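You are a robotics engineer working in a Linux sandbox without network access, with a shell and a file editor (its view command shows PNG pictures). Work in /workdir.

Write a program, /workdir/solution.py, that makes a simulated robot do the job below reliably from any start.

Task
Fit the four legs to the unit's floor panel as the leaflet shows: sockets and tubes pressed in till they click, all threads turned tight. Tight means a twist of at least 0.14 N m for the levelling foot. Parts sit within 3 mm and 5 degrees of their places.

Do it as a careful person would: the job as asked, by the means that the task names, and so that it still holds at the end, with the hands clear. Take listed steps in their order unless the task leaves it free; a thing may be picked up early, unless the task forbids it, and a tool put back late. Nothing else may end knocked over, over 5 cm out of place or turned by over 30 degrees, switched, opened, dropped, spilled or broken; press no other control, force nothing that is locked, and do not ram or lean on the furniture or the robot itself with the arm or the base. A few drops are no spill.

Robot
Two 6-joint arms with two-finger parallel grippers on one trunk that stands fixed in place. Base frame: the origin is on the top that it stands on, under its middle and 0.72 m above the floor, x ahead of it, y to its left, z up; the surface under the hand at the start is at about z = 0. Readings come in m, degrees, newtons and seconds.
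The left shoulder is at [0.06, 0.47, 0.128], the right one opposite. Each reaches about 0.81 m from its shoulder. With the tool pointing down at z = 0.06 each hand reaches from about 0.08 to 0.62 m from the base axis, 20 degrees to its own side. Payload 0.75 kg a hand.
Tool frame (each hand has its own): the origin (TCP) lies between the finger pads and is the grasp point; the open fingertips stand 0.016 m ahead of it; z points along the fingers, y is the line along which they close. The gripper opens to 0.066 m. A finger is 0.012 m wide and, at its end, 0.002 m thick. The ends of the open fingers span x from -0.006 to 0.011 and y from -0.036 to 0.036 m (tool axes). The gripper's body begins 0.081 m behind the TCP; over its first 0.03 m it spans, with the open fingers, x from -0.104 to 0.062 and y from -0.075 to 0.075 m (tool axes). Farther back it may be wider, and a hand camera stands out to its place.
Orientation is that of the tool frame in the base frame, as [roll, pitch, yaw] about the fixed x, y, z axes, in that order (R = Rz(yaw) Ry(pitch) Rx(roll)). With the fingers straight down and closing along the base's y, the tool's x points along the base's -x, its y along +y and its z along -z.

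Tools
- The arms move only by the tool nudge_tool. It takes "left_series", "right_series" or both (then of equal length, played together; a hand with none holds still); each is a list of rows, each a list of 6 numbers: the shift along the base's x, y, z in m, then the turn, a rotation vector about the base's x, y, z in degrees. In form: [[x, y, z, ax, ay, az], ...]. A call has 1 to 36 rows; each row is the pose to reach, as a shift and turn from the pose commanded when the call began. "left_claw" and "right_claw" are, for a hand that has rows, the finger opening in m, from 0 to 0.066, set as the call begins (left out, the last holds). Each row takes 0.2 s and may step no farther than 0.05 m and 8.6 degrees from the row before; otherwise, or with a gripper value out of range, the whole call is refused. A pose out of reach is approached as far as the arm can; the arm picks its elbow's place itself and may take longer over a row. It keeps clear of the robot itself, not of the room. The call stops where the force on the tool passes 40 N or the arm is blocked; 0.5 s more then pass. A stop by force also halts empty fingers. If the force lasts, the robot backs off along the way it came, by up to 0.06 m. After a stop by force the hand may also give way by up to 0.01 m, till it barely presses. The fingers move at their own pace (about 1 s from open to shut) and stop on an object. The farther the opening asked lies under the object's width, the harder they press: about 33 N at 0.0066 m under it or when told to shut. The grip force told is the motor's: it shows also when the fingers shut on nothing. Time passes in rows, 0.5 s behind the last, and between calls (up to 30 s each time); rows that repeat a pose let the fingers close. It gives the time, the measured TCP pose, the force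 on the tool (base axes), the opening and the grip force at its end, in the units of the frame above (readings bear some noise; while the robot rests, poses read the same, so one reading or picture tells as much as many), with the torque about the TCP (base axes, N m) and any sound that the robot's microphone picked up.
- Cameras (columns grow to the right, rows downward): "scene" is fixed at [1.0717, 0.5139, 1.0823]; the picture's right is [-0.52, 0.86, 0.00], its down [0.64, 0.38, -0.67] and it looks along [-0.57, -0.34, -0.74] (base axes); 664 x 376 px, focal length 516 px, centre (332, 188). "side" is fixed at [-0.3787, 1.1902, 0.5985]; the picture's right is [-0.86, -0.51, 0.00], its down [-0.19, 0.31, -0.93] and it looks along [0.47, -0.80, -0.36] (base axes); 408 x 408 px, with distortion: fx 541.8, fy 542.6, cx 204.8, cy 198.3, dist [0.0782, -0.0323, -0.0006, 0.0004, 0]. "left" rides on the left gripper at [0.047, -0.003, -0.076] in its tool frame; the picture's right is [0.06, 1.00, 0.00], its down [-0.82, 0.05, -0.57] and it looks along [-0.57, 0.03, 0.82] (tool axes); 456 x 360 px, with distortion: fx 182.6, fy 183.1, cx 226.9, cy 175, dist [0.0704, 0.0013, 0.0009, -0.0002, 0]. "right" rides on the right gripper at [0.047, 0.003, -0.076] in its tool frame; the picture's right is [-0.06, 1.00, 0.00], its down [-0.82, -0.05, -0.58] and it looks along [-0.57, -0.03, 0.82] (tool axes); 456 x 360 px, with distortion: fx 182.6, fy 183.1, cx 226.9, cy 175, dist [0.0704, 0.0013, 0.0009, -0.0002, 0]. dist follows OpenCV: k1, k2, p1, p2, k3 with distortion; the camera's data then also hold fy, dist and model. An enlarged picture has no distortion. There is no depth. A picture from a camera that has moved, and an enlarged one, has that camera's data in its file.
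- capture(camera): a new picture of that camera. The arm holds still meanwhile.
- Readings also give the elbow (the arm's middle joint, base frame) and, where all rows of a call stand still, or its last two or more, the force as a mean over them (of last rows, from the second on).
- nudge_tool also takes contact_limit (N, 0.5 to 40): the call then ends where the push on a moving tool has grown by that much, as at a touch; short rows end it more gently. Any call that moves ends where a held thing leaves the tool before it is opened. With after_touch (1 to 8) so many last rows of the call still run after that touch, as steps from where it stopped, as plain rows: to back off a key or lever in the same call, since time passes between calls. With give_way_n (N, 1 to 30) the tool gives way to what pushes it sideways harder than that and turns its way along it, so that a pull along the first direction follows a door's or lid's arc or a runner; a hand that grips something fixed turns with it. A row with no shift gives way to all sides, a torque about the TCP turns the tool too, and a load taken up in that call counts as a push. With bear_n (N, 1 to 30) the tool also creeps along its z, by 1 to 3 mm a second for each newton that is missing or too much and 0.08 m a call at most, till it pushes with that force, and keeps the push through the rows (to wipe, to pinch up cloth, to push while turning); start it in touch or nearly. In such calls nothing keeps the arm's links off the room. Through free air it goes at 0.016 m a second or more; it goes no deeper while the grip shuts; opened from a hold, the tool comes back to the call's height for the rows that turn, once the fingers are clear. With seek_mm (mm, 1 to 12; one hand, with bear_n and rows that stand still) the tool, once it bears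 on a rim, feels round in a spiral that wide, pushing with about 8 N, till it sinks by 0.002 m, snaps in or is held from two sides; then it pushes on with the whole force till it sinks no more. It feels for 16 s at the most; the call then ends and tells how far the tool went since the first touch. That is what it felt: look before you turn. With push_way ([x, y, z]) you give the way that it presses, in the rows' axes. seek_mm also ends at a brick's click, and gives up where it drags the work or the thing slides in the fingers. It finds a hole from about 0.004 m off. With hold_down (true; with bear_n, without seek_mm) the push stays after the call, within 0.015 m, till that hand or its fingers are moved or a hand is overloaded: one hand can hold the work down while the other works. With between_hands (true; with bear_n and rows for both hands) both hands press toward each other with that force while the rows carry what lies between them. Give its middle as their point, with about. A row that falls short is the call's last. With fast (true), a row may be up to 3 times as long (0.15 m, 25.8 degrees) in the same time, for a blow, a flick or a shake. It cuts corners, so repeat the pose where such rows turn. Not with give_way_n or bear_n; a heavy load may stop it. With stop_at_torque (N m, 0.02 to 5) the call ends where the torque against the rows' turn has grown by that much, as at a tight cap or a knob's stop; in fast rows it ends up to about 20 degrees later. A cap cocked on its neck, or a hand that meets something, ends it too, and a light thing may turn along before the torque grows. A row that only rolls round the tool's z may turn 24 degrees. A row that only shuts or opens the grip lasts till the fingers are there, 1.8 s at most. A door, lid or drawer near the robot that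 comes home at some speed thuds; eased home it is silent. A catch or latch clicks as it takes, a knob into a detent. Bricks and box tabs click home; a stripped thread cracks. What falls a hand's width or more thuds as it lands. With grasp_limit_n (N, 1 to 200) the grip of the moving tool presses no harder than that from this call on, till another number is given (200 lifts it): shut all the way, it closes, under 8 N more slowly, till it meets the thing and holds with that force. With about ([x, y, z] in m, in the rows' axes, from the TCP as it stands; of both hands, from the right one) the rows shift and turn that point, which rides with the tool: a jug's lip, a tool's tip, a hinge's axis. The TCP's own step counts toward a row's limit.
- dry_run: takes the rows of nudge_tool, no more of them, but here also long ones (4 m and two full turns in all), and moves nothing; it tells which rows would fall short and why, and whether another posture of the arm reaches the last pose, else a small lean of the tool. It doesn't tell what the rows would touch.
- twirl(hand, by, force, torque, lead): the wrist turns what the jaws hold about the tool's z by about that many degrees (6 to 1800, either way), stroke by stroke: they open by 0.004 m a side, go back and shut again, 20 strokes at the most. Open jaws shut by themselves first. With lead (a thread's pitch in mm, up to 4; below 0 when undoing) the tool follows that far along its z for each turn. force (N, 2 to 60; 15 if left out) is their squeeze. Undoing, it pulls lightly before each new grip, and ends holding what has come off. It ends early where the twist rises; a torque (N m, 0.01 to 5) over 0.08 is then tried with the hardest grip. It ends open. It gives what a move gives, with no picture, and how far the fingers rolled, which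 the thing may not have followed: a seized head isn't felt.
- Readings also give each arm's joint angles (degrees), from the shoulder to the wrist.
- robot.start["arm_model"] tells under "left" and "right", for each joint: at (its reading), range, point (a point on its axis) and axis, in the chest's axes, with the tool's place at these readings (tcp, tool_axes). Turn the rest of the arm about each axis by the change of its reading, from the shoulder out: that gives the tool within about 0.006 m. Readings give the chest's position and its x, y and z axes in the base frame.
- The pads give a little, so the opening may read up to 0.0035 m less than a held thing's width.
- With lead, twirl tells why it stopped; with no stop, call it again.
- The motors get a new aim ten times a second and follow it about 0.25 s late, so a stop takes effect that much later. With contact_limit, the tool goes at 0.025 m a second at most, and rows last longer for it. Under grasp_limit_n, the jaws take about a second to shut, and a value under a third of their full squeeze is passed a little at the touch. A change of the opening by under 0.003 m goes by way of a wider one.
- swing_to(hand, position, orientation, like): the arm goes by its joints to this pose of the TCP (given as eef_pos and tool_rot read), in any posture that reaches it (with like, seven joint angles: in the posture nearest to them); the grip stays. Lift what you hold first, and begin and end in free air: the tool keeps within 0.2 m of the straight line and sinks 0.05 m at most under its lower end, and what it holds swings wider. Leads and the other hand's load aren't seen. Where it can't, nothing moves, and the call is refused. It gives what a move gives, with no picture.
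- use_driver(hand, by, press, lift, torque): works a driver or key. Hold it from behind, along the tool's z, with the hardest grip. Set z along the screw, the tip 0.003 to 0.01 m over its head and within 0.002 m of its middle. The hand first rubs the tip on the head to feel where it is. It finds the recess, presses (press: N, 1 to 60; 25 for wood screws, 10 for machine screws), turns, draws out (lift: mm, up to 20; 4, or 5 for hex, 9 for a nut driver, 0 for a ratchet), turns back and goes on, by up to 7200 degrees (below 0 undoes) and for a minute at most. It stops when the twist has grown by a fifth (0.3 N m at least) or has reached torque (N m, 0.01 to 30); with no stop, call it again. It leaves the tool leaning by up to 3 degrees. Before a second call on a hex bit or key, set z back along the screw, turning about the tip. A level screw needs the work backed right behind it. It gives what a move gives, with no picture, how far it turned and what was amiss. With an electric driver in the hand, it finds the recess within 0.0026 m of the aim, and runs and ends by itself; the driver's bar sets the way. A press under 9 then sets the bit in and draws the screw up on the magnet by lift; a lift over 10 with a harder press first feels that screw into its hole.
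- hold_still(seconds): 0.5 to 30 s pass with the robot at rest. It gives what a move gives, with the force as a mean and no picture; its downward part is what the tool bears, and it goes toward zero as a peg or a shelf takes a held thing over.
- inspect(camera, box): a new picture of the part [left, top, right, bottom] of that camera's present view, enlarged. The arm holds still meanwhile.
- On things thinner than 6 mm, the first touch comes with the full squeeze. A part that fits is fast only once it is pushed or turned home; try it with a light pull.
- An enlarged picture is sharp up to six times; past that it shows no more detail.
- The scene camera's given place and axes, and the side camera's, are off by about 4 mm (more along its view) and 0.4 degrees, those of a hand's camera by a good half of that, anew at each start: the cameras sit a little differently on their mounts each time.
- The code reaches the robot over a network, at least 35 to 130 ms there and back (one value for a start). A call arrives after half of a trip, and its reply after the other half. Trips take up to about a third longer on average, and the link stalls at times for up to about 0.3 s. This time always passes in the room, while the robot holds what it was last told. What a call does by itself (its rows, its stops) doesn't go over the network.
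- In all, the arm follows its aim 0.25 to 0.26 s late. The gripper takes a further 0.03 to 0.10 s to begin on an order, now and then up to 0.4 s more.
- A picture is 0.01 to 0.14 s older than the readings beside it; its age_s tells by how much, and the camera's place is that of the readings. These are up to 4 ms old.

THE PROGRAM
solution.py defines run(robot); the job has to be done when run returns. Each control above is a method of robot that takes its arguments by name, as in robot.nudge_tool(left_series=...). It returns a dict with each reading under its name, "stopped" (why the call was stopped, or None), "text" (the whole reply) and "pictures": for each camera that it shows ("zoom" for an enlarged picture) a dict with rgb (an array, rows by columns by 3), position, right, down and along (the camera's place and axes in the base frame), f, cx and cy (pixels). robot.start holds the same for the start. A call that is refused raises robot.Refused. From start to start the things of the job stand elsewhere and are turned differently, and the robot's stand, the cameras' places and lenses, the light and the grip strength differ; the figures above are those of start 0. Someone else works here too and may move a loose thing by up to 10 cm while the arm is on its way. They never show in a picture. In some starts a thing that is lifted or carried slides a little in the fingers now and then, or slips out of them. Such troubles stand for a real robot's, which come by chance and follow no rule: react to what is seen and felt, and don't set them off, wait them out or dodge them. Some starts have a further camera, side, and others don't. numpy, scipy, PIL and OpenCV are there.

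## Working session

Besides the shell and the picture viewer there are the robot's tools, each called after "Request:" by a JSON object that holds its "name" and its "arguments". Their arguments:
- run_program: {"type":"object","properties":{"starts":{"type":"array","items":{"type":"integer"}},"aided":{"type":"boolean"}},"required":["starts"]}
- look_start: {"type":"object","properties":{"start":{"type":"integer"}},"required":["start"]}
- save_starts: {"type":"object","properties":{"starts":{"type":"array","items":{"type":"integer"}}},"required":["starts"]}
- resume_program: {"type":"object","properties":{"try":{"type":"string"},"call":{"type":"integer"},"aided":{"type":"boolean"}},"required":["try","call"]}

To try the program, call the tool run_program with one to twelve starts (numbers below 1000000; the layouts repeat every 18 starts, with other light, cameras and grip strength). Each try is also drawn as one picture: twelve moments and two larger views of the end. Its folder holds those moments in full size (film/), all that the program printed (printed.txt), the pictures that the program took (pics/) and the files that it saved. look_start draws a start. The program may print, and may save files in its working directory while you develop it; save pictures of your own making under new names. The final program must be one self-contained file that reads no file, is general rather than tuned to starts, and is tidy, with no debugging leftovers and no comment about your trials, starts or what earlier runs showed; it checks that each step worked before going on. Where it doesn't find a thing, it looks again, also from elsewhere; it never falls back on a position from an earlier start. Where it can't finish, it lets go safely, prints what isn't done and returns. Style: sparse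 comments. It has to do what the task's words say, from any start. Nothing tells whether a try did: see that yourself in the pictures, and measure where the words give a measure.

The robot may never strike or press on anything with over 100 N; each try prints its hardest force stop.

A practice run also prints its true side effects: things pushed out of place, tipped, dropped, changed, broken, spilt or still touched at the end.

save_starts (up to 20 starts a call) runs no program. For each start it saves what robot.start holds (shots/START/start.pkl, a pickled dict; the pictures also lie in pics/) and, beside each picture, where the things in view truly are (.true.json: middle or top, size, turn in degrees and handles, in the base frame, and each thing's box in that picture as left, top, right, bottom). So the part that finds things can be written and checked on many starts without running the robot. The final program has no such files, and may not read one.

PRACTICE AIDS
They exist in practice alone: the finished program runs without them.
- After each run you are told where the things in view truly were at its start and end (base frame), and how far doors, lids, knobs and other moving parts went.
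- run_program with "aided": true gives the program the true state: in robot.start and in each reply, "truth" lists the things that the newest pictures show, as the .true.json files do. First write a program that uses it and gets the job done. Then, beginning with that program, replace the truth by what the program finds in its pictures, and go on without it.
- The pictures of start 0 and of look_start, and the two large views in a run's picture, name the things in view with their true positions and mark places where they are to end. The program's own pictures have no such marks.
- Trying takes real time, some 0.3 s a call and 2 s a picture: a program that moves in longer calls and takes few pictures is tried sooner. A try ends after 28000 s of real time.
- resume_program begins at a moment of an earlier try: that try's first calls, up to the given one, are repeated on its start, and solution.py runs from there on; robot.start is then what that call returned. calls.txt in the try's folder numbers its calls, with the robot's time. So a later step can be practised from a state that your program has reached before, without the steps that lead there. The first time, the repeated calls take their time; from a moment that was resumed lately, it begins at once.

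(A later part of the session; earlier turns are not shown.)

```bash
cd /workdir; cat src/a_geom.py src/b_parts.py src/c_vision.py
```

```text
from collections import namedtuple
from contextlib import suppress
from itertools import permutations, product

import cv2
import numpy as np
from numpy.linalg import inv, norm

DEG = np.pi / 180
MM = 1e-3
UP = np.array([0.0, 0.0, 1.0])
DOWNWARD = np.diag([-1.0, 1.0, -1.0])


# Geometry

def turn(v):
    return cv2.Rodrigues(np.asarray(v, float))[0]


def rx(a):
    return turn([a, 0, 0])


def ry(a):
    return turn([0, a, 0])


def rz(a):
    return turn([0, 0, a])


def turn_vector(R):
    v = np.array([R[2, 1] - R[1, 2], R[0, 2] - R[2, 0], R[1, 0] - R[0, 1]]) / 2
    return v if np.trace(R) > 2.9999 else cv2.Rodrigues(np.ascontiguousarray(R))[0].ravel()


def turn_onto(a, b):
    v = np.cross(a, b)
    return turn(v / max(norm(v), 1e-12) * np.arctan2(norm(v), a @ b))


def wrap(a, period=2 * np.pi):
    return (a + period / 2) % period - period / 2


def pose(p=(0, 0, 0), R=np.eye(3)):
    T = np.eye(4)
    T[:3, :3], T[:3, 3] = R, p
    return T


def raised(T, dz):
    return pose(UP * dz) @ T


def apply(T, points):
    return points @ T[:3, :3].T + T[:3, 3]


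def moved(T, x):
    return pose(T[:3, 3] + x[:3], turn(x[3:]) @ T[:3, :3])


def between(A, B):
    """The shift and turn that take pose A to pose B."""
    return np.r_[B[:3, 3] - A[:3, 3], turn_vector(B[:3, :3] @ A[:3, :3].T)]


def spread(xy, z, tilt, yaw):
    """Covariance of a pose, from deviations in mm and degrees."""
    return np.diag([xy * MM, xy * MM, z * MM, tilt * DEG, tilt * DEG, yaw * DEG]) ** 2


def spread_in(frame, shifts, turns, at):
    """Covariance of the pose at, which shifts (mm) and turns (degrees) along and round the frame's axes."""
    G = np.kron(np.eye(2), frame[:3, :3])
    G[:3, 3:] = np.cross(frame[:3, :3].T, at[:3, 3] - frame[:3, 3]).T
    G *= np.r_[np.multiply(shifts, MM), np.multiply(turns, DEG)]
    return G @ G.T


def tilt_of(T):
    return np.arccos(np.clip(T[2, 2], -1, 1))


def yaw_of(T):
    return np.arctan2(T[1, 0], T[0, 0])


def flat(points):
    """Places on the table are complex numbers."""
    return points[..., 0] + 1j * points[..., 1]


def solid(places, z=0.0):
    return np.stack([places.real, places.imag, z + 0 * places.real], -1)


def flat_distance(A, B):
    return norm(A[:2, 3] - B[:2, 3])


# The parts, as convex pieces (mm); each one's origin is under its middle

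SQUARE = np.array([[1, 1], [-1, 1], [-1, -1], [1, -1]])
WHITE, BLUE, BLACK = range(3)


def lathe(*profile, at=(0, 0), sides=48):
    a = np.arange(sides) * 2 * np.pi / sides
    return MM * np.vstack([np.c_[at[0] + r * np.cos(a), at[1] + r * np.sin(a), np.full(sides, z)] for r, z in profile])


def plate(half, low, high, bevel):
    inner = half - bevel
    rings = [(inner, inner, low), (inner, inner, high)]
    rings += [(x, y, z) for x, y in ((half, inner), (inner, half)) for z in (low + bevel, high - bevel)]
    return MM * np.array([[sx * x, sy * y, z] for sx, sy in SQUARE for x, y, z in rings])


PIECES = {
    "socket": [lathe((21.5, 15), (21.5, 39.6), (21.1, 40)), plate(25.8, 10, 15.6, 1)]
    + [lathe((3, 0), (4.25, 1.3), (4.25, 11), at=16 * s, sides=16) for s in SQUARE],
    "tube": [lathe((14.8, 0), (16.2, 1.5), (16.2, 24.4)), lathe((19.1, 24.4), (19.1, 28)),
             lathe((17.2, 28), (17.2, 70.4)), lathe((14.6, 70), (14.6, 88), (12.7, 90))],
    "foot": [lathe((19.2, 0), (19.2, 24)), lathe((27.3, 24), (27.3, 34.5), (26, 36))],
}
KINDS = tuple(PIECES)
# Circles on the end faces: radius (below 0 where the inside is the brighter) and height
CIRCLES = {"socket": [(16.9, 38.2)], "tube": [(10.9, 89.8)], "foot": [(14.6, 0), (25.9, 36), (-22.05, 36)]}
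SEAT = {"socket": 0.008, "tube": 0.024, "foot": 0.094}
ENTRY = {"socket": 0.010, "tube": 0.024, "foot": 0.020}
THREAD_LENGTH, PITCH = 0.013, 0.003
SHOWING = {"socket": slice(2), "tube": slice(1, 4), "foot": slice(2)}
COLOUR = {"socket": BLUE, "tube": BLACK, "foot": BLACK}
HEIGHT = {"socket": 0.040, "tube": 0.090, "foot": 0.036}

# How a part can rest: its tilt, the yaws at which it looks different, where along it to grip, and its width there
Posture = namedtuple("Posture", "kind tilt yaws grip width")
STANDING = {"socket": Posture("socket", 0, range(0, 90, 15), 0.035, 0.0426),
            "tube": Posture("tube", 0, [0], 0.047, 0.0344),
            "foot": Posture("foot", 0, [0], 0.034, 0.0546)}
LYING = {"socket": Posture("socket", 100, range(0, 360, 20), 0.031, 0.0426),
         "tube": Posture("tube", 92, range(0, 360, 10), 0.05, 0.0344),
         "foot": Posture("foot", 90, range(0, 360, 20), 0.03, 0.0546)}
POSTURES = [*STANDING.values(), *LYING.values(), LYING["foot"]._replace(tilt=71),
            Posture("socket", 180, range(0, 90, 15), 0.013, 0.0516), Posture("foot", 180, [0], 0.009, 0.0384)]

PANEL_HALF = np.array([0.182, 0.125])
PANEL_TOP = 0.018
CORNERS = SQUARE * [0.140, 0.080]
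HOLES = SQUARE * 0.016
HOLE_RADIUS = 0.005
# The leaflet leans back from its lower edge
LEAFLET_HALF, LEAFLET_SLOPE = np.array([0.117, 0.225]), 50 * DEG

# A finger's cross sections: z, the two ends in x, the inner and outer face in y
FINGER = MM * np.array([[15.6, -2, 7.2, -0.2, 1.3], [-10, -11, 12.5, 2.6, 11.5], [-38, -21, 19, 5.6, 24],
                        [-46, -24, 25.5, 6.3, 26], [-56, -27, 23, 7, 30], [-60, -19, 19, 7, 30], [-75, -19, 15, 7, 30]])
BODY = np.array([[x, y, -0.081] for x in np.linspace(-0.104, 0.062, 9) for y in np.linspace(-0.075, 0.075, 9)])


def finger_pieces(T, gap):
    rings = [[[x, gap / 2 + y, z] for x in ends for y in (inner, outer)] for z, *ends, inner, outer in FINGER]
    return [apply(T, np.vstack(pair) * [1, side, 1]) for pair in zip(rings, rings[1:]) for side in (1, -1)]


def pieces_at(kind, T):
    return [apply(T, piece) for piece in PIECES[kind]]


def resting(posture, place, yaw):
    T = pose(R=rz(yaw * DEG) @ ry(posture.tilt * DEG)) @ pose(-UP * HEIGHT[posture.kind] / 2)
    return pose(place - UP * np.vstack(pieces_at(posture.kind, T))[:, 2].min()) @ T


class Part(namedtuple("Part", "kind T")):
    @property
    def middle(self):
        return apply(self.T, UP * HEIGHT[self.kind] / 2)

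    @property
    def posture(self):
        return min((p for p in POSTURES if p.kind == self.kind), key=lambda p: abs(p.tilt * DEG - tilt_of(self.T)))

    @property
    def post(self):
        """An upright cylinder that holds the part: its x, y, radius and top."""
        points = np.vstack(pieces_at(*self))
        return [*self.middle[:2], np.abs(flat(points - self.middle)).max(), points[:, 2].max()]


def off_panel(panel, points):
    return (np.abs(apply(inv(panel), points)[..., :2]) - PANEL_HALF).max(-1)


def off_leaflet(leaflet, points):
    x, y, z = np.moveaxis(apply(inv(leaflet), points), -1, 0)
    return np.maximum(z * np.cos(LEAFLET_SLOPE) - x * np.sin(LEAFLET_SLOPE), np.abs(y) - LEAFLET_HALF[1])


def seat(panel, corner, kind):
    return panel @ pose([*CORNERS[corner], SEAT[kind]])


# Pictures

def camera_pose(picture):
    U, _, V = np.linalg.svd(np.c_[picture["right"], picture["down"], picture["along"]])
    return pose(picture["position"], U @ V)


def sample(image, uv):
    flat = np.nan_to_num(uv.reshape(-1, 2) - 0.5, nan=-9.0).astype("f4")
    grid = np.resize(flat, (len(flat) // 1024 + 1, 1024, 2))
    values = cv2.remap(image, grid, None, cv2.INTER_LINEAR)
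    return values.reshape(-1, *image.shape[2:])[:len(flat)].reshape(*uv.shape[:-1], *image.shape[2:])


class View:
    """A picture and the pose it was taken from. In each of its layers one colour of part stands out."""

    def __init__(self, picture, T):
        self.T = T
        self.focal = np.array([picture["f"], picture.get("fy", picture["f"])])
        self.centre = np.array([picture["cx"], picture["cy"]])
        self.dist = picture.get("dist", np.zeros(5))
        self.rgb = rgb = picture["rgb"].astype("f4")
        self.size = np.array(rgb.shape[1::-1])
        grey = rgb.mean(2)
        self.layers = np.dstack([grey, rgb[..., 2] - 1.25 * rgb[..., 0], -0.5 * (grey + rgb.max(2))])
        self.covered = np.zeros(grey.shape, "u1")

    def project(self, points):
        c = (points - self.T[:3, 3]) @ self.T[:3, :3]
        xy = c[..., :2] / np.where(c[..., 2:] > 0.004, c[..., 2:], np.nan)
        r2 = np.minimum((xy ** 2).sum(-1, keepdims=True), 4.0)
        k1, k2, p1, p2, k3 = self.dist
        p = np.array([p2, p1])
        return self.centre + self.focal * (xy * (1 + r2 * (k1 + r2 * (k2 + r2 * k3)) + 2 * (xy @ p)[..., None]) + r2 * p)

    def slopes(self, points, origin):
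        """How the points' pixels change as their body shifts, and turns about origin: n x 2 x 6."""
        uv = self.project(points)
        G = np.stack([self.project(points + 1e-5 * e) - uv for e in np.eye(3)], -1) / 1e-5
        return np.concatenate([G, np.cross((points - origin)[:, None], G)], -1)

    def shows(self, uv, border=3):
        return ((uv > border) & (uv < self.size - border)).all(-1) & (sample(self.covered, uv) == 0)

    def mask(self, pieces, grow=0):
        image = np.zeros_like(self.covered)
        for piece in pieces:
            uv = self.project(piece)
            if np.isfinite(uv).all():
                hull = cv2.convexHull(np.clip(16 * (uv - 0.5), -3e5, 3e5).astype("i4"))
                cv2.fillConvexPoly(image, hull, 255, shift=4)
        return cv2.dilate(image, np.ones((2 * grow + 1,) * 2, "u1"))


NO_EDGES = np.zeros((0, 6))


def outline(view, pieces, layer):
    """Edges along a silhouette: rows of a point, the way in the picture in which the layer falls, and the layer."""
    pixels = [view.project(piece) for piece in pieces]
    everything = np.vstack(pixels)
    if not np.isfinite(everything).all():
        return NO_EDGES
    step = max(1.5, min(np.ptp(everything, axis=0).max(), 500) / 60)
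    rows = []
    for piece, uv in zip(pieces, pixels):
        ring = cv2.convexHull(uv.astype("f4"), returnPoints=False).ravel()
        ring = np.r_[ring, ring[0]]
        sides = np.diff(uv[ring], axis=0)
        lengths = norm(sides, axis=1) + 1e-9
        ends = np.cumsum(lengths)
        along = np.arange(step / 2, ends[-1], step)
        i = np.searchsorted(ends, along)
        back = ((ends[i] - along) / lengths[i])[:, None]
        points = piece[ring[i]] * back + piece[ring[i + 1]] * (1 - back)
        rows.append(np.c_[points, sides[i, ::-1] * [1, -1] / lengths[i, None], np.full(len(i), layer)])
    rows = np.vstack(rows)
    return rows[sample(view.mask(pieces), view.project(rows[:, :3]) + 2 * rows[:, 3:5]) < 64]


def flat_edges(view, T, points, falling):
    """Edges in a level face of the body at T that is brighter than what lies in the falling direction."""
    points = apply(T, points)
    side = view.project(points + 1e-4 * np.cross(UP, falling) @ T[:3, :3].T) - view.project(points)
    side *= np.sign((view.T[:3, 3] - points) @ T[:3, 2])[:, None]
    rows = np.c_[points, side[:, ::-1] * [-1, 1] / norm(side, axis=1)[:, None], np.full(len(points), WHITE)]
    return rows[np.isfinite(rows).all(1)]


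def hole_edges(view, T, middle, radius, count):
    circle = lathe((1 / MM, 0), sides=count)
    return flat_edges(view, T, middle + radius * circle, -circle)


def part_edges(view, kind, T, showing=slice(None)):
    edges = outline(view, pieces_at(kind, T)[showing], COLOUR[kind])
    count = len(edges) // (2 if kind == "foot" else 3)
    for radius, z in MM * np.array(CIRCLES[kind]):
        eye = apply(inv(T), view.T[:3, 3]) - UP * z
        if count and eye[2] * (1 if z else -1) > 0.5 * norm(eye):
            edges = np.vstack([edges, hole_edges(view, T, UP * z, radius, count)])
    return edges


def panel_edges(view, T, open_corners):
    """The holes, and those borders of the top that have no white face under them."""
    eye = apply(inv(T), view.T[:3, 3])
    edges = [hole_edges(view, T, np.r_[CORNERS[corner] + hole, PANEL_TOP], HOLE_RADIUS, 12)
             for corner in open_corners for hole in HOLES]
    for axis in (0, 1):
        along = np.arange(0.004 - PANEL_HALF[1 - axis], PANEL_HALF[1 - axis] - 0.003, 0.004)[:, None]
        for way in np.eye(3)[axis] * [[1], [-1]]:
            if axis == 0 or eye @ way < PANEL_HALF[axis]:
                edges.append(flat_edges(view, T, way * PANEL_HALF[axis] + along * np.eye(3)[1 - axis] + UP * PANEL_TOP, way))
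    return np.vstack(edges)


def unit_edges(view, T, fitted):
    """The panel with the parts that are fitted at each corner."""
    edges = panel_edges(view, T, [corner for corner in range(4) if not fitted[corner]])
    for level, kind in enumerate(KINDS):
        for corner in np.flatnonzero(np.array(fitted) > level):
            pieces = pieces_at(kind, seat(T, corner, kind))[SHOWING[kind]]
            edges = edges[sample(view.mask(pieces, 2), view.project(edges[:, :3])) == 0]
            edges = np.vstack([edges, outline(view, pieces, COLOUR[kind])])
    return edges


def visible(view, edges):
    return edges[view.shows(view.project(edges[:, :3]))]


def directions(view, layer, blur):
    """Which way a layer falls at each pixel, as vectors that are near unit length at clear edges."""
    smooth = cv2.GaussianBlur(view.layers[..., layer], (0, 0), blur)
    fall = np.dstack([cv2.Sobel(smooth, -1, 1, 0), cv2.Sobel(smooth, -1, 0, 1)]) * (-2.5 * blur / 8)
    faint = 4 + 0.12 * cv2.GaussianBlur(view.layers[..., WHITE], (0, 0), blur)
    return (fall / np.hypot(norm(fall, axis=2), faint)[..., None] * (view.covered == 0)[..., None]).astype("f4")


def search(view, edges, T, cov, draws=1200):
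    """Coarse alignment: the shift and turn, drawn from cov, that best lays the edges on the picture's."""
    rng = np.random.default_rng(0)
    uv = view.project(edges[:, :3])
    edges = edges[((uv > -30) & (uv < view.size + 30)).all(1)]
    edges = edges[rng.permutation(len(edges))[:250]]
    if len(edges) < 10:
        return np.zeros(6)
    root = np.linalg.cholesky(cov)
    uv, A = view.project(edges[:, :3]), view.slopes(edges[:, :3], T[:3, 3]) @ root
    stiffness, modes = np.linalg.eigh(np.einsum("nij,nik->jk", A, A) / len(A))
    reach = np.sqrt(stiffness[-1])
    if reach < 1.0:
        return np.zeros(6)
    X = np.vstack([np.zeros(6), 1.3 * rng.normal(size=(draws, 6))])
    for blur in np.clip(reach / 5, 1.2, 6) * np.array([1, 1, 0.8, 0.6, 0.45, 0.35]):
        shifted = uv + np.einsum("nij,kj->kni", A, X)
        score = -0.004 * len(edges) * (X ** 2).sum(1)
        for layer in np.unique(edges[:, 5]).astype(int):
            own = edges[:, 5] == layer
            match = (sample(directions(view, layer, max(blur, 1.0)), shifted[:, own]) * edges[own, 3:5]).sum(-1)
            score += (np.maximum(match, 0) ** 3).sum(1)
        best = X[np.argsort(-score)[:12]]
        steps = rng.normal(size=(300, 6)) * np.minimum(0.5, blur / np.sqrt(np.abs(stiffness) + 1e-9)) @ modes.T
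        X = np.vstack([best, np.repeat(best, 25, 0) + steps * rng.uniform(0.3, 1.2, (300, 1))])
    return root @ best[0]


def edge_offsets(view, edges, span):
    """How far out from each edge point the picture's edge lies, and a weight for how clear it is."""
    s = np.arange(-span - 1, span + 1.1, 0.5)
    line = view.project(edges[:, :3])[:, None] + s[:, None] * edges[:, None, 3:5]
    across = edges[:, None, [4, 3]] * [1, -1]
    values = sum(sample(view.layers, line + k * across) for k in (-0.8, 0, 0.8)) / 3
    n = np.arange(len(edges))
    profile = values[n, :, edges[:, 5].astype(int)]
    fall = (profile[:, :-4] + profile[:, 1:-3] - profile[:, 3:-1] - profile[:, 4:]) / 2
    fall *= view.shows(line[:, 2:-2], 2.5)
    s = s[2:-2]
    peak = (fall * np.exp(-0.5 * (s / span) ** 2)).argmax(1)
    k = np.clip(peak, 1, len(s) - 2)
    a, b, c = fall[n, k - 1], fall[n, k], fall[n, k + 1]
    offset = s[k] + 0.5 * np.clip(0.5 * (a - c) / np.minimum(a - 2 * b + c, -1e-6), -1, 1)
    clear = b / (3 + 0.05 * values[n, k + 2, WHITE])
    return offset, np.clip((clear - 1) / 2, 0, 1) * (peak == k)


class Fit:
    """The pose near T (covariance cov) at which edges_at(pose) lie on the picture's edges."""

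    def __init__(self, view, edges_at, T, cov):
        self.shift, self.cov, self.found, self.support = search(view, edges_at(T), T, cov), cov, 0, 0.0
        prior = inv(cov)
        scale = max(1.0, view.focal[0] / norm(view.T[:3, 3] - T[:3, 3]) / 2500)
        for span in (5, 3, 2, 2):
            self.T = moved(T, self.shift)
            edges = visible(view, edges_at(self.T))
            self.shown = len(edges)
            if self.shown < 10:
                self.found, self.support = 0, 0.0
                return
            offset, clear = edge_offsets(view, edges, round(span * scale))
            A = np.einsum("ni,nij->nj", edges[:, 3:5], view.slopes(edges[:, :3], self.T[:3, 3]))
            trust = min(1.0, 60 / (clear.sum() + 1)) / (0.35 * scale) ** 2
            step = np.zeros(6)
            for width in np.geomspace(span * 0.6, 0.5, 6) * scale:
                weight = trust * clear / (1 + ((offset - A @ step) / width) ** 2) ** 1.5
                self.cov = inv(A.T @ (A * weight[:, None]) + prior)
                step = self.cov @ (A.T @ (weight * offset) - prior @ self.shift)
            self.shift = between(T, moved(self.T, step))
        self.T = moved(T, self.shift)
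        self.edges, self.matched = edges, (clear > 0.1) & (np.abs(offset - A @ step) < scale)
        self.found, self.support = int(self.matched.sum()), float(self.matched.mean())


def fit_part(view, starts, cov_at):
    """Of parts to start from, the one that fits the picture best, and what share of its edges is found there."""
    def trial(kind, start):
        fit = Fit(view, lambda T: part_edges(view, kind, T), start, cov_at(start))
        return Part(kind, fit.T), fit.support * (fit.found > 40)

    trials = sorted((trial(*start) for start in starts), key=lambda result: -result[1])[:3]
    return max(trials + [trial(*part) for part, support in trials if support < 0.9], key=lambda result: result[1])


def grid(step, x=(-0.02, 0.7), y=(-0.72, 0.72)):
    return np.arange(*x, step)[:, None] + 1j * np.arange(*y, step)


class Plan(View):
    """A view redrawn as if the camera looked straight down, to scan the table in."""

    def __init__(self, view, cell, blur):
        ground = grid(cell, (-0.2, 0.9), (-0.9, 0.9))
        uv = view.project(solid(ground))
        self.cell, self.first, self.eye, self.height = cell, ground[0, 0], flat(view.T[:3, 3]), view.T[2, 3]
        centre = (self.eye - self.first) / cell
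        picture = {"rgb": sample(view.rgb, uv), "f": self.height / cell, "cx": centre.imag + 0.5, "cy": centre.real + 0.5}
        super().__init__(picture, pose(view.T[:3, 3], [[0, 1, 0], [1, 0, 0], [0, 0, -1]]))
        self.covered = cv2.dilate(np.pad(~view.shows(uv)[1:-1, 1:-1], 1, constant_values=True).astype("u1"), None)
        self.falls = np.array([flat(directions(self, layer, blur)[..., ::-1]) for layer in range(3)])

    def cells(self, places, z):
        at = (self.eye - self.first + (places - self.eye) * (self.height / (self.height - z))) / self.cell + 0.5 + 0.5j
        return np.clip(at.real, 0, self.size[1] - 1).astype(int), np.clip(at.imag, 0, self.size[0] - 1).astype(int)

    def scan(self, edges, places, turns, floors=0.0):
        """Of edges that are turned and set at each place: what share matches, and what share is in view."""
        i, j = self.cells(places[:, None] + turns[:, None] * flat(edges), edges[:, 2] + floors)
        match = (self.falls[edges[:, 5].astype(int), i, j] * np.conj(turns[:, None] * flat(edges[:, [4, 3]]))).real
        return (np.maximum(match, 0) ** 4).mean(1), (self.covered[i, j] == 0).mean(1)


def panel_guesses(view, count):
    plan = Plan(view, 0.005, 1.6)
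    along = np.linspace(-0.95, 0.95, 12)
    edges = np.array([[*(PANEL_HALF * (way + s * np.abs(way[::-1]))), PANEL_TOP, *way[::-1], WHITE]
                      for way in np.vstack([np.eye(2), -np.eye(2)]) for s in along])
    places, yaws = grid(0.012, (0.08, 0.6), (-0.5, 0.5)).ravel(), np.arange(0, 180, 4) * DEG
    scans = [plan.scan(edges, places, np.full(len(places), np.exp(1j * yaw))) for yaw in yaws]
    score = np.array([match - 0.3 * shown for match, shown in scans])
    for _ in range(count):
        k, n = np.unravel_index(score.argmax(), score.shape)
        yield score[k, n], np.array([places[n].real, places[n].imag, yaws[k]])
        score[np.ix_(np.abs(wrap(yaws - yaws[k], np.pi)) < 0.3, np.abs(places - places[n]) < 0.05)] = -1


CELL = 0.004
TABLE = grid(CELL)


def evidence_in(view, floors, postures):
    """For each kind of part and place on the table, how well the view shows such a part resting there."""
    plan = Plan(view, 0.002, 1.1)
    out = TABLE - plan.eye
    rings = (np.abs(out) / 0.02).astype(int)
    evidence = np.zeros((len(KINDS), *TABLE.shape), "f4")
    for ring in range(int(plan.height / 0.017)):
        own, middle = rings == ring, solid(plan.eye + 0.02 * (ring + 0.5))
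        scores = {kind: [] for kind in KINDS}
        for posture in postures:
            for yaw in posture.yaws:
                edges = outline(plan, pieces_at(posture.kind, resting(posture, middle, yaw)), COLOUR[posture.kind])[::2]
                edges[:, :3] -= middle
                match, shown = plan.scan(edges, TABLE[own], np.exp(1j * np.angle(out[own])), floors[own, None])
                scores[posture.kind].append((match - 0.3 * shown) * shown)
        evidence[:, own] = [np.max(scores[kind], 0) for kind in KINDS]
    return np.array([0.7 * cv2.dilate(layer, None) + 0.3 * layer for layer in evidence])


def opened(mask, size):
    return cv2.morphologyEx(mask.astype("u1"), cv2.MORPH_OPEN, np.ones((size, size)))


def leaflet_in(views):
    """The pose at which the leaflet's borders best lie on the views' edges."""
    corners = np.c_[(SQUARE + [1, 0]) * LEAFLET_HALF, np.zeros(4)] @ ry(-LEAFLET_SLOPE).T
    borders = np.linspace(corners, np.roll(corners, -1, 0), 12, axis=1)[:, 1:-1]
    rng = np.random.default_rng(0)
    X = rng.uniform([0.35, -0.3, -0.35], [0.7, 0.3, 0.35], (4000, 3))
    for blur in (8, 6, 4, 2.5, 1.5):
        points = solid(flat(X)[:, None, None] + np.exp(1j * X[:, 2, None, None]) * flat(borders), borders[..., 2])
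        score = 0
        for view in views:
            uv = view.project(points)
            fall = flat(sample(directions(view, WHITE, blur), uv)) * np.exp(-1j * np.angle(np.gradient(flat(uv), axis=2)))
            score += np.nansum(np.maximum(fall.imag, 0) ** 3, (1, 2))
        best = X[np.argsort(-score)[:20]]
        X = np.repeat(best, 25, 0) + rng.normal(size=(500, 3)) * blur * [0.002, 0.002, 0.008]
    return pose([*best[0, :2], 0], rz(best[0, 2]))
```

```bash
cd /workdir; cat src/d_arm.py src/e_world.py
```

```text
# What is known of the arms' and cameras' errors and of the panel's place

ELBOW_OFFSET, UPPER_ARM, FOREARM, WRIST_TO_TCP = 0.05955, 0.3, 0.3, 0.2
WRIST_REACH = 0.597
STIFFNESS = np.array([60, 240, 230, 25, 80, 10])
HANDS = ("left", "right")
OPEN, FULL_GRIP = 0.066, 200


class Belief:
    """A Kalman filter over named groups of unknowns."""

    def __init__(self):
        self.x, self.P, self.slots, self.prior = np.zeros(0), np.zeros((0, 0)), {}, {}

    def add(self, name, deviations):
        n, self.prior[name] = len(self.x), np.diag(np.square(deviations))
        self.slots[name] = slot = slice(n, n + len(deviations))
        self.x, self.P = np.pad(self.x, (0, len(deviations))), np.pad(self.P, (0, len(deviations)))
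        self.P[slot, slot] = self.prior[name]

    def __getitem__(self, name):
        return self.x[self.slots[name]]

    def deviations(self, name):
        return np.sqrt(self.P.diagonal()[self.slots[name]])

    def fade(self, name, keep):
        slot = self.slots[name]
        self.x[slot] *= keep
        self.P[slot] *= keep
        self.P[:, slot] *= keep
        self.P[slot, slot] += (1 - keep ** 2) * self.prior[name]

    def loosen(self, name, deviations):
        slot = self.slots[name]
        self.P[slot, slot] += np.diag(np.square(deviations))

    def slopes(self, function):
        """How the pose that function gives depends on the unknowns."""
        T, H = function(), np.zeros((6, len(self.x)))
        for i in range(len(self.x)):
            self.x[i] += 1e-4
            H[:, i] = between(T, function()) / 1e-4
            self.x[i] -= 1e-4
        return H

    def update(self, H, before, fit):
        gain = self.P @ H.T @ inv(before)
        self.x += gain @ fit.shift
        self.P -= gain @ (before - fit.cov) @ gain.T
        self.P = (self.P + self.P.T) / 2


# Arms

class Setback(Exception):
    """A step did not work."""


class Arm:
    """One arm. Poses are true ones; its joints' errors, sag and friction are allowed for here."""

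    def __init__(self, robot, hand, belief):
        self.robot, self.hand, self.belief = robot, hand, belief
        start = robot.start
        self.shoulder = np.add(start["chest position"], start["arm_model"][hand]["point"][1])
        self.signs = np.where([1, 0, 0, 1, 0, 1], np.sign(start["arm_model"][hand]["axis"][0][2]), 1)
        self.q = self.command = self.load = self.held = None
        self.push, self.clicks = 0.0, 0
        self.read(start)
        self.mount = inv(self.forward(self.q)) @ camera_pose(start["pictures"][hand])
        belief.add((hand, "joints"), np.array([1, 1, 1, 2, 2, 3]) * DEG)
        belief.add((hand, "flex"), [0.02, 0.02, 0.02, 0.003, 0.003, 0.003])
        belief.add((hand, "base"), np.sqrt(spread(2.5, 2, 0.15, 0.1).diagonal()))
        belief.add((hand, "local"), np.sqrt(spread(0.6, 0.6, 0.12, 0.12).diagonal()))
        belief.add((hand, "camera"), np.sqrt(spread(2.5, 2.5, 0.3, 0.3).diagonal()))

    def forward(self, q):
        base = rz(q[0])
        elbow = base @ ry(q[1] + q[2])
        R = elbow @ rz(q[3]) @ ry(q[4]) @ rz(q[5])
        wrist = self.shoulder + base @ ry(q[1]) @ [ELBOW_OFFSET, 0, UPPER_ARM] + FOREARM * elbow[:, 2]
        return pose(wrist + WRIST_TO_TCP * R[:, 2], R)

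    def jacobian(self, q):
        T = self.forward(q)
        return np.array([between(T, self.forward(q + 1e-4 * e)) for e in np.eye(6)]).T / 1e-4

    def wrist(self, T):
        return T[:3, 3] - WRIST_TO_TCP * T[:3, 2] - self.shoulder

    def inverse(self, T):
        w = self.wrist(T)
        upper, slant = np.hypot(ELBOW_OFFSET, UPPER_ARM), np.arctan2(ELBOW_OFFSET, UPPER_ARM)
        bend = np.arccos(np.clip((w @ w - upper ** 2 - FOREARM ** 2) / (2 * upper * FOREARM), -1, 1))
        lift = np.arctan2(norm(w[:2]), w[2]) - np.arctan2(FOREARM * np.sin(bend), upper + FOREARM * np.cos(bend))
        swing = np.arctan2(w[1], w[0])
        R = (rz(swing) @ ry(lift + bend)).T @ T[:3, :3]
        return np.array([swing, lift - slant, bend + slant, np.arctan2(R[1, 2], R[0, 2]),
                         np.arccos(np.clip(R[2, 2], -1, 1)), np.arctan2(R[2, 1], -R[2, 0])])

    @staticmethod
    def levers(q):
        return ELBOW_OFFSET * np.cos(q[1]) + UPPER_ARM * np.sin(q[1]), FOREARM * np.sin(q[1] + q[2])

    def true_pose(self, q):
        joints, flex, base, local = (self.belief[self.hand, name] for name in ("joints", "flex", "base", "local"))
        upper, fore = self.levers(q)
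        give = [flex[3] * q[0], flex[0] * upper + flex[1] * fore, flex[2] * fore, 0, flex[4] * (q[4] - 1.5), flex[5] * q[5]]
        return moved(moved(pose(), base) @ self.forward(q + joints + give), local)

    def joints_for(self, T):
        q = self.inverse(T)
        for _ in range(4):
            q = self.inverse(moved(self.forward(q), between(self.true_pose(q), T)))
        return q

    @property
    def T(self):
        return self.true_pose(self.q)

    def camera(self):
        return self.T @ moved(self.mount, self.belief[self.hand, "camera"])

    def read(self, reply):
        roll, pitch, yaw = np.radians(reply[self.hand + "_tool_rot"])
        T = pose(reply[self.hand + "_eef_pos"], rz(yaw) @ ry(pitch) @ rx(roll))
        if self.q is not None:
            way = between(self.forward(self.q), T)
            self.belief.fade((self.hand, "local"), np.exp(-norm(way[:3]) / 0.2 - norm(way[3:])))
        q = np.radians(np.delete(reply[self.hand + "_joint angles"], 2)) * self.signs
        weights = np.array([6, 6, 6, 1, 1, 1])
        J = self.jacobian(q) * weights[:, None]
        self.q = q + inv(J.T @ J + np.eye(6)) @ J.T @ (between(self.forward(q), T) * weights)
        self.gap, self.reply = reply[self.hand + "_finger_gap"], reply
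        self.clicks += any("snap" in line for line in reply["text"].splitlines() if line.startswith("heard"))

    def within_reach(self, T, held=np.eye(4)):
        """The hand's pose that puts what it holds at T, leaning toward the shoulder as far as the arm's length asks."""
        axis = np.cross(T[:3, 3] - self.shoulder, UP)
        for _ in range(180):
            if norm(self.wrist(T @ inv(held))) <= WRIST_REACH + 1e-6:
                break
            T = moved(T, np.r_[0, 0, 0, 0.25 * DEG * axis / norm(axis)])
        return T @ inv(held)

    def distance(self, T):
        return abs(flat(T[:3, 3] - self.shoulder))

    def polar(self, T):
        out = T[:3, 3] - self.shoulder
        swing = np.arctan2(out[1], out[0])
        R = rz(-swing) @ T[:3, :3]
        lean = turn_onto(-UP, R[:, 2])
        return np.r_[swing, norm(out[:2]), T[2, 3], yaw_of(lean.T @ R @ DOWNWARD), turn_vector(lean)[:2]]

    def from_polar(self, swing, radius, z, roll=0.0, lean_x=0.0, lean_y=0.0):
        position = self.shoulder * [1, 1, 0] + rz(swing) @ [radius, 0, z]
        return pose(position, rz(swing) @ turn([lean_x, lean_y, 0]) @ rz(roll) @ DOWNWARD)

    def path(self, targets, speed):
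        """Poses 0.2 s apart through the targets, round the shoulder, easing in and out."""
        knots = np.array([self.polar(T) for T in [self.T, *targets]])
        d = np.diff(knots, axis=0)
        length = np.sqrt((d[:, 0] * np.maximum(knots[1:, 1], knots[:-1, 1])) ** 2 + d[:, 1] ** 2 + d[:, 2] ** 2)
        angle = np.abs(d[:, 0] + d[:, 3]) + norm(d[:, 4:], axis=1)
        at = np.r_[0, np.cumsum(np.maximum(length / (0.2 * speed), angle / (7 * DEG)) + 1e-6)]
        rows = int(np.ceil(at[-1] + 1.6))
        pace = np.minimum(1, np.minimum(0.5 + 0.5 * np.arange(rows), 0.25 + 0.4 * np.arange(rows)[::-1]))
        times = np.cumsum(pace) / pace.sum() * at[-1]
        return [self.within_reach(self.from_polar(*(np.interp(t, at, k) for k in knots.T))) for t in times]

    def order(self, q, lead=0.0, force=0.0):
        """The pose to command for the arm to be at q, its joints moving the way of lead, pushing down with force."""
        upper, fore = self.levers(q)
        sag = np.array([0, 0.39 + 3.2 * upper + 0.72 * fore, 0.11 + 1.53 * fore, 0, 0, 0])
        friction = np.array([0.29, 0.46 + 1.18 * upper, 0.45, 0.19, 0.17, 0.29])
        return self.forward(q + (friction * lead - sag) * DEG - (force and force * self.jacobian(q)[2] / STIFFNESS))

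    def anchor(self):
        """Command the pose where the arm is, so that the command is known. Where that is refused, it is an estimate."""
        T = self.order(self.q)
        angles = np.degrees([np.arctan2(T[2, 1], T[2, 2]), -np.arcsin(T[2, 0]), yaw_of(T)])
        with suppress(self.robot.Refused):
            self.read(self.robot.swing_to(hand=self.hand, position=T[:3, 3].tolist(), orientation=angles.tolist(),
                                          like=self.reply[self.hand + "_joint angles"]))
        self.command, self.push = T, 0.0

    def nudge(self, rows, claw=None, **options):
        """Play rows; says whether all of them were played."""
        if claw is not None:
            options[self.hand + "_claw"] = claw
        self.read(self.robot.nudge_tool(**self.series(rows), **options))
        if self.reply["stopped"] or "out of reach" in self.reply["text"]:
            self.command = None
            return False
        if self.command is not None:
            self.command = moved(self.command, rows[-1])
        return True

    def series(self, rows):
        return {self.hand + "_series": (np.array(rows) / [1, 1, 1, DEG, DEG, DEG]).tolist()}

    def send(self, orders, claw=None):
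        steps = [self.command]
        for T in orders:
            way = between(steps[-1], T)
            n = int(max(norm(way[:3]) / 0.048, norm(way[3:]) / (8.4 * DEG))) + 1
            steps += [moved(T, -way * i / n) for i in reversed(range(n))]
        del steps[0]
        while steps:
            rows = np.array([between(self.command, T) for T in steps[:36]])
            rows = rows[np.cumsum(norm(rows[:, 3:], axis=1) > 160 * DEG) == 0]
            if not self.nudge(rows, claw):
                raise Setback(f"the {self.hand} arm was stopped: {self.reply['stopped'] or 'out of reach'}")
            del steps[:len(rows)]

    def can_follow(self, targets, force=0.0):
        """Whether the arm reaches the targets, and has some room to spare where it pushes at the last."""
        poses = self.path(targets, 0.2)
        Q = [self.joints_for(T) for T in poses[::-(len(poses) // 34 + 1)][::-1]]
        pushing = self.order(Q[-1], np.sign(Q[-1] - self.joints_for(raised(poses[-1], MM))), force)
        rows = [np.zeros(6)]
        for T in [*map(self.order, Q), pushing, pose(rz(Q[-1][0]) @ [-0.008, 0, -0.004]) @ pushing]:
            row = between(self.command, T)
            other_way = np.r_[row[:3], row[3:] * (1 - 2 * np.pi / max(norm(row[3:]), 1e-9))]
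            rows.append(min(row, other_way, key=lambda way: norm(way - rows[-1])))
        return "fall short" not in self.robot.dry_run(**self.series(rows[1:]))["text"]

    def move(self, *targets, speed=0.2, claw=None):
        self.push = 0.0
        Q = np.array([self.q] + [self.joints_for(T) for T in self.path(targets, speed)])
        orders = [self.order(Q[i], np.clip((Q[i] - Q[max(0, i - 3)]) / (0.08 * DEG), -1, 1)) for i in range(1, len(Q))]
        self.send(orders + [orders[-1], orders[-1], self.order(Q[-1])], claw)

    def settle(self, target, tolerance=0.001):
        """Take out what the last move left of its error. A stretched arm does that best coming from above."""
        aim, run_up = target, 0.008 * (norm(self.wrist(target)) > 0.56)
        for _ in range(4):
            if flat_distance(self.T, target) > tolerance or abs(self.T - target)[2, 3] > 0.002:
                dbg('   settle', between(target, self.T)[:3] * 1e3)  #D
                self.move(raised(aim, run_up), aim, speed=0.04)
                aim, tolerance = moved(aim, 0.3 * between(self.T, target)), 1.15 * tolerance

    def bear(self, target, force, rows=3):
        """Go straight to the target while the downward push on what is met there grows to the given force."""
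        start, way = self.T, between(self.T, target)
        lead = np.clip((self.joints_for(raised(target, -MM)) - self.q) / (0.08 * DEG), -1, 1) * (force > 0)
        orders = [self.order(self.joints_for(moved(start, way * share)), lead, self.push + share * (force - self.push))
                  for share in np.r_[np.arange(1, rows + 1) / rows, 1, 1]]
        self.push = force
        self.send(orders)

    def roll(self, angle, step, pitch=0.0, **options):
        """Turn the last joint alone, following a thread; says whether it went all the way."""
        n = int(abs(angle) / step) + 1
        whole = np.kron([pitch * angle / (2 * np.pi), angle], self.command[:3, 2])
        return self.nudge([whole * (i + 1) / n for i in range(n)], **options)

    def grip(self, opening, force=FULL_GRIP):
        self.nudge([np.zeros(6)], opening, grasp_limit_n=force)

    def back_off(self, height):
        """Rise from wherever a stop has left the arm."""
        T = self.forward(self.q)
        way = between(T, self.within_reach(raised(T, height)))
        self.nudge([way * share for share in np.linspace(0.2, 1, 5)])
        self.anchor()
# The work place

TRUNK = [0, 0, 0.05, 0.12]
BASE_RADIUS = 0.1
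CLUTTER_TOP = 0.19


class World:
    def __init__(self, robot):
        self.robot, self.belief = robot, Belief()
        self.arms = {hand: Arm(robot, hand, self.belief) for hand in HANDS}
        self.lenses = robot.start["pictures"]
        self.fixed = [name for name in self.lenses if name not in HANDS]
        for name in self.fixed:
            self.belief.add(name, np.sqrt(spread(6, 6, 0.5, 0.5).diagonal()))
        self.belief.add("panel", [0.015, 0.015, 3 * DEG])
        self.fitted, self.loose = [0] * 4, []
        self.postures, self.decoys = list(STANDING.values()), []
        self.clutter = self.leaflet = None

    @property
    def panel(self):
        x, y, yaw = self.belief["panel"]
        return pose([x, y, 0], rz(yaw))

    def camera(self, name):
        return self.arms[name].camera() if name in HANDS else moved(camera_pose(self.lenses[name]), self.belief[name])

    def view_of(self, name, picture):
        view = View(picture, self.camera(name))
        view.name = name
        if name in HANDS:
            arm = self.arms[name]
            margin = 0.008 + 25 * self.belief.deviations((name, "camera"))[:3].max()
            view.fingers = view.mask(finger_pieces(arm.T, arm.gap), round(view.focal[0] * margin))
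            view.covered = view.fingers | view.mask(pieces_at(arm.load, arm.T @ arm.held) if arm.load else [], 6)
        return view

    def look(self, name, points=None):
        """A new picture, enlarged to the given points."""
        if points is not None:
            lens = View(self.lenses[name], self.camera(name))
            uv = lens.project(points)
            low, high = np.clip(uv.min(0), 0, lens.size), np.clip(uv.max(0), 0, lens.size)
            part = max(((high - low) / lens.size).max(), 1 / 6)
            if np.isfinite(uv).all() and part < 0.8:
                half = part * lens.size / 2
                middle = np.clip((low + high) / 2, half, lens.size - half)
                box = np.r_[middle - half, middle + half].round().astype(int).tolist()
                return self.view_of(name, self.robot.inspect(camera=name, box=box)["pictures"]["zoom"])
        return self.view_of(name, self.robot.capture(camera=name)["pictures"][name])

    def sight_panel(self, view):
        """Correct the belief by where the view shows the panel, if it does."""
        view.T = self.camera(view.name)
        H = self.belief.slopes(lambda: view.T @ inv(self.camera(view.name)) @ self.panel)
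        cov = H @ self.belief.P @ H.T
        cov += spread_in(view.T, [0.3] * 3, [0.06 if view.name in HANDS else 0.01] * 3, self.panel)
        fit = Fit(view, lambda T: unit_edges(view, T, self.fitted), self.panel, cov)
        fit.surprise = np.sqrt(fit.shift @ inv(cov) @ fit.shift)
        needed = 0.85 if fit.found < 70 else 0.65 if view.name in HANDS else 0.45
        fit.good = fit.found > 20 and fit.support > needed and fit.surprise < 5
        if fit.good:
            self.belief.update(H, cov, fit)
            view.T = self.panel @ inv(fit.T) @ view.T
        return fit

    def spot_panel(self, views):
        """Search the views for the panel, wherever it lies; says whether they show it beyond doubt."""
        belief, yaw = self.belief, yaw_of(self.panel)
        before, trials = (belief.x, belief.P), []
        guesses = sorted((guess for view in views for guess in panel_guesses(view, 3)), key=lambda guess: -guess[0])
        for _, (x, y, angle) in guesses[:6]:
            belief.x, belief.P = before[0].copy(), before[1].copy()
            belief.fade("panel", 0)
            belief["panel"][:] = x, y, yaw + wrap(angle - yaw, np.pi)
            fits = [self.sight_panel(view) for view in views]
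            fits = [fit if fit.good else self.sight_panel(view) for fit, view in zip(fits, views)]
            seen = np.vstack([NO_EDGES[:, :3]] + [apply(inv(fit.T), fit.edges[fit.matched, :3]) for fit in fits if fit.good])
            corners = sum((norm(seen[:, :2] - corner, axis=1) < 0.038).sum() > 25 for corner in CORNERS)
            trials.append((len(seen) * (corners >= 2), belief.x, belief.P))
            if corners == 4:
                break
        evidence, belief.x, belief.P = max([(0, *before)] + trials, key=lambda trial: trial[0])
        return evidence > 0

    def off_panel(self, places):
        return off_panel(self.panel, solid(places))

    def ground(self, places):
        return solid(places, PANEL_TOP * (self.off_panel(places) < 0))

    def corner_places(self):
        return flat(apply(self.panel, solid(flat(CORNERS))))

    def take_stock(self, views):
        """Renew the list of loose parts. Those that the views don't cover are taken to be where they were."""
        evidence = sum(evidence_in(view, self.ground(TABLE)[..., 2], self.postures) for view in views)
        for part in self.loose:
            evidence[KINDS.index(part.kind)] += 0.35 * np.exp(-(np.abs(TABLE - flat(part.middle)) / 0.02) ** 2)
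        for part in self.decoys:
            evidence[KINDS.index(part.kind), np.abs(TABLE - flat(part.middle)) < 0.03] *= 0.6
        for place in self.corner_places()[np.flatnonzero(self.fitted)]:
            evidence[:, np.abs(TABLE - place) < 0.042] = 0
        missing = [sum(count <= level for count in self.fitted) for level in range(len(KINDS))]
        self.loose = []
        while True:
            evidence[np.equal(missing, 0)] = 0
            level, i, j = np.unravel_index(evidence.argmax(), evidence.shape)
            if evidence[level, i, j] < 0.22:
                return
            self.loose.append(Part(KINDS[level], pose(self.ground(TABLE[i, j]))))
            missing[level] -= 1
            evidence[:, np.abs(TABLE - TABLE[i, j]) < 0.038] = 0

    def map_clutter(self, views):
        """Mark where other things than the job's hide the table, which shows as plain patches of one colour."""
        off, votes = self.off_panel(TABLE), np.zeros(TABLE.shape)
        for hand in HANDS:
            own = [(view, view.project(solid(TABLE))) for view in views if view.name == hand]
            colours = np.array([np.log(sample(view.rgb, uv) + 5) for view, uv in own])
            shown = np.array([view.shows(uv) for view, uv in own])
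            colours -= np.median(colours[shown & (off > 0.02) & (off < 0.06)], 0)
            for (view, uv), colour, seen in zip(own, colours, shown):
                plain = seen & (sample(cv2.dilate(norm(directions(view, WHITE, 1.0), axis=2), None), uv) < 0.5)
                patches = cv2.connectedComponents(opened(plain, 7))[1]
                alike = (np.abs(colour.mean(-1) + 0.2) < 0.5) & (np.ptp(colour, axis=-1) < 0.2)
                bare = np.bincount(patches.ravel(), alike.ravel() - 0.2) > 0
                votes += (bare[patches] & (patches > 0)) - 0.2 * seen
        for part in self.loose:
            votes[np.abs(TABLE - flat(part.middle)) < 0.045] = 1
        self.clutter = cv2.GaussianBlur(opened((votes <= 0) & (off > 0.015), 5).astype("f4"), (0, 0), 2)
        self.leaflet = leaflet_in(views)

    def posts(self):
        """Upright cylinders round the parts and the robot's own feet."""
        legs = [Part(KINDS[count - 1], seat(self.panel, corner, KINDS[count - 1]))
                for corner, count in enumerate(self.fitted) if count]
        own = [TRUNK] + [[*arm.shoulder[:2], 0.05, arm.shoulder[2]] for arm in self.arms.values()]
        return np.array([part.post for part in self.loose + legs] + own)

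    def crowding(self, posts, T):
        """How badly an open hand at T crowds the posts, the leaflet, the table and the clutter."""
        fingers = np.array(finger_pieces(T, OPEN))
        points = np.vstack([*fingers, fingers[:, 1::2].mean(1), apply(T, BODY)])
        room = np.maximum(np.abs(flat(points)[:, None] - flat(posts)) - posts[:, 2], points[:, 2:] - posts[:, 3]).min(0)
        room = np.r_[room, off_leaflet(self.leaflet, points).min() - 0.008, apply(T, BODY)[:, 2].min() - 0.012]
        cells = (flat(points) - TABLE[0, 0]) / CELL
        under = sample(self.clutter, np.c_[cells.imag, cells.real]) * (points[:, 2] < CLUTTER_TOP)
        return (np.clip(1 - room / 0.015, 0, 3) ** 2).sum() + 5 * under.mean()
```

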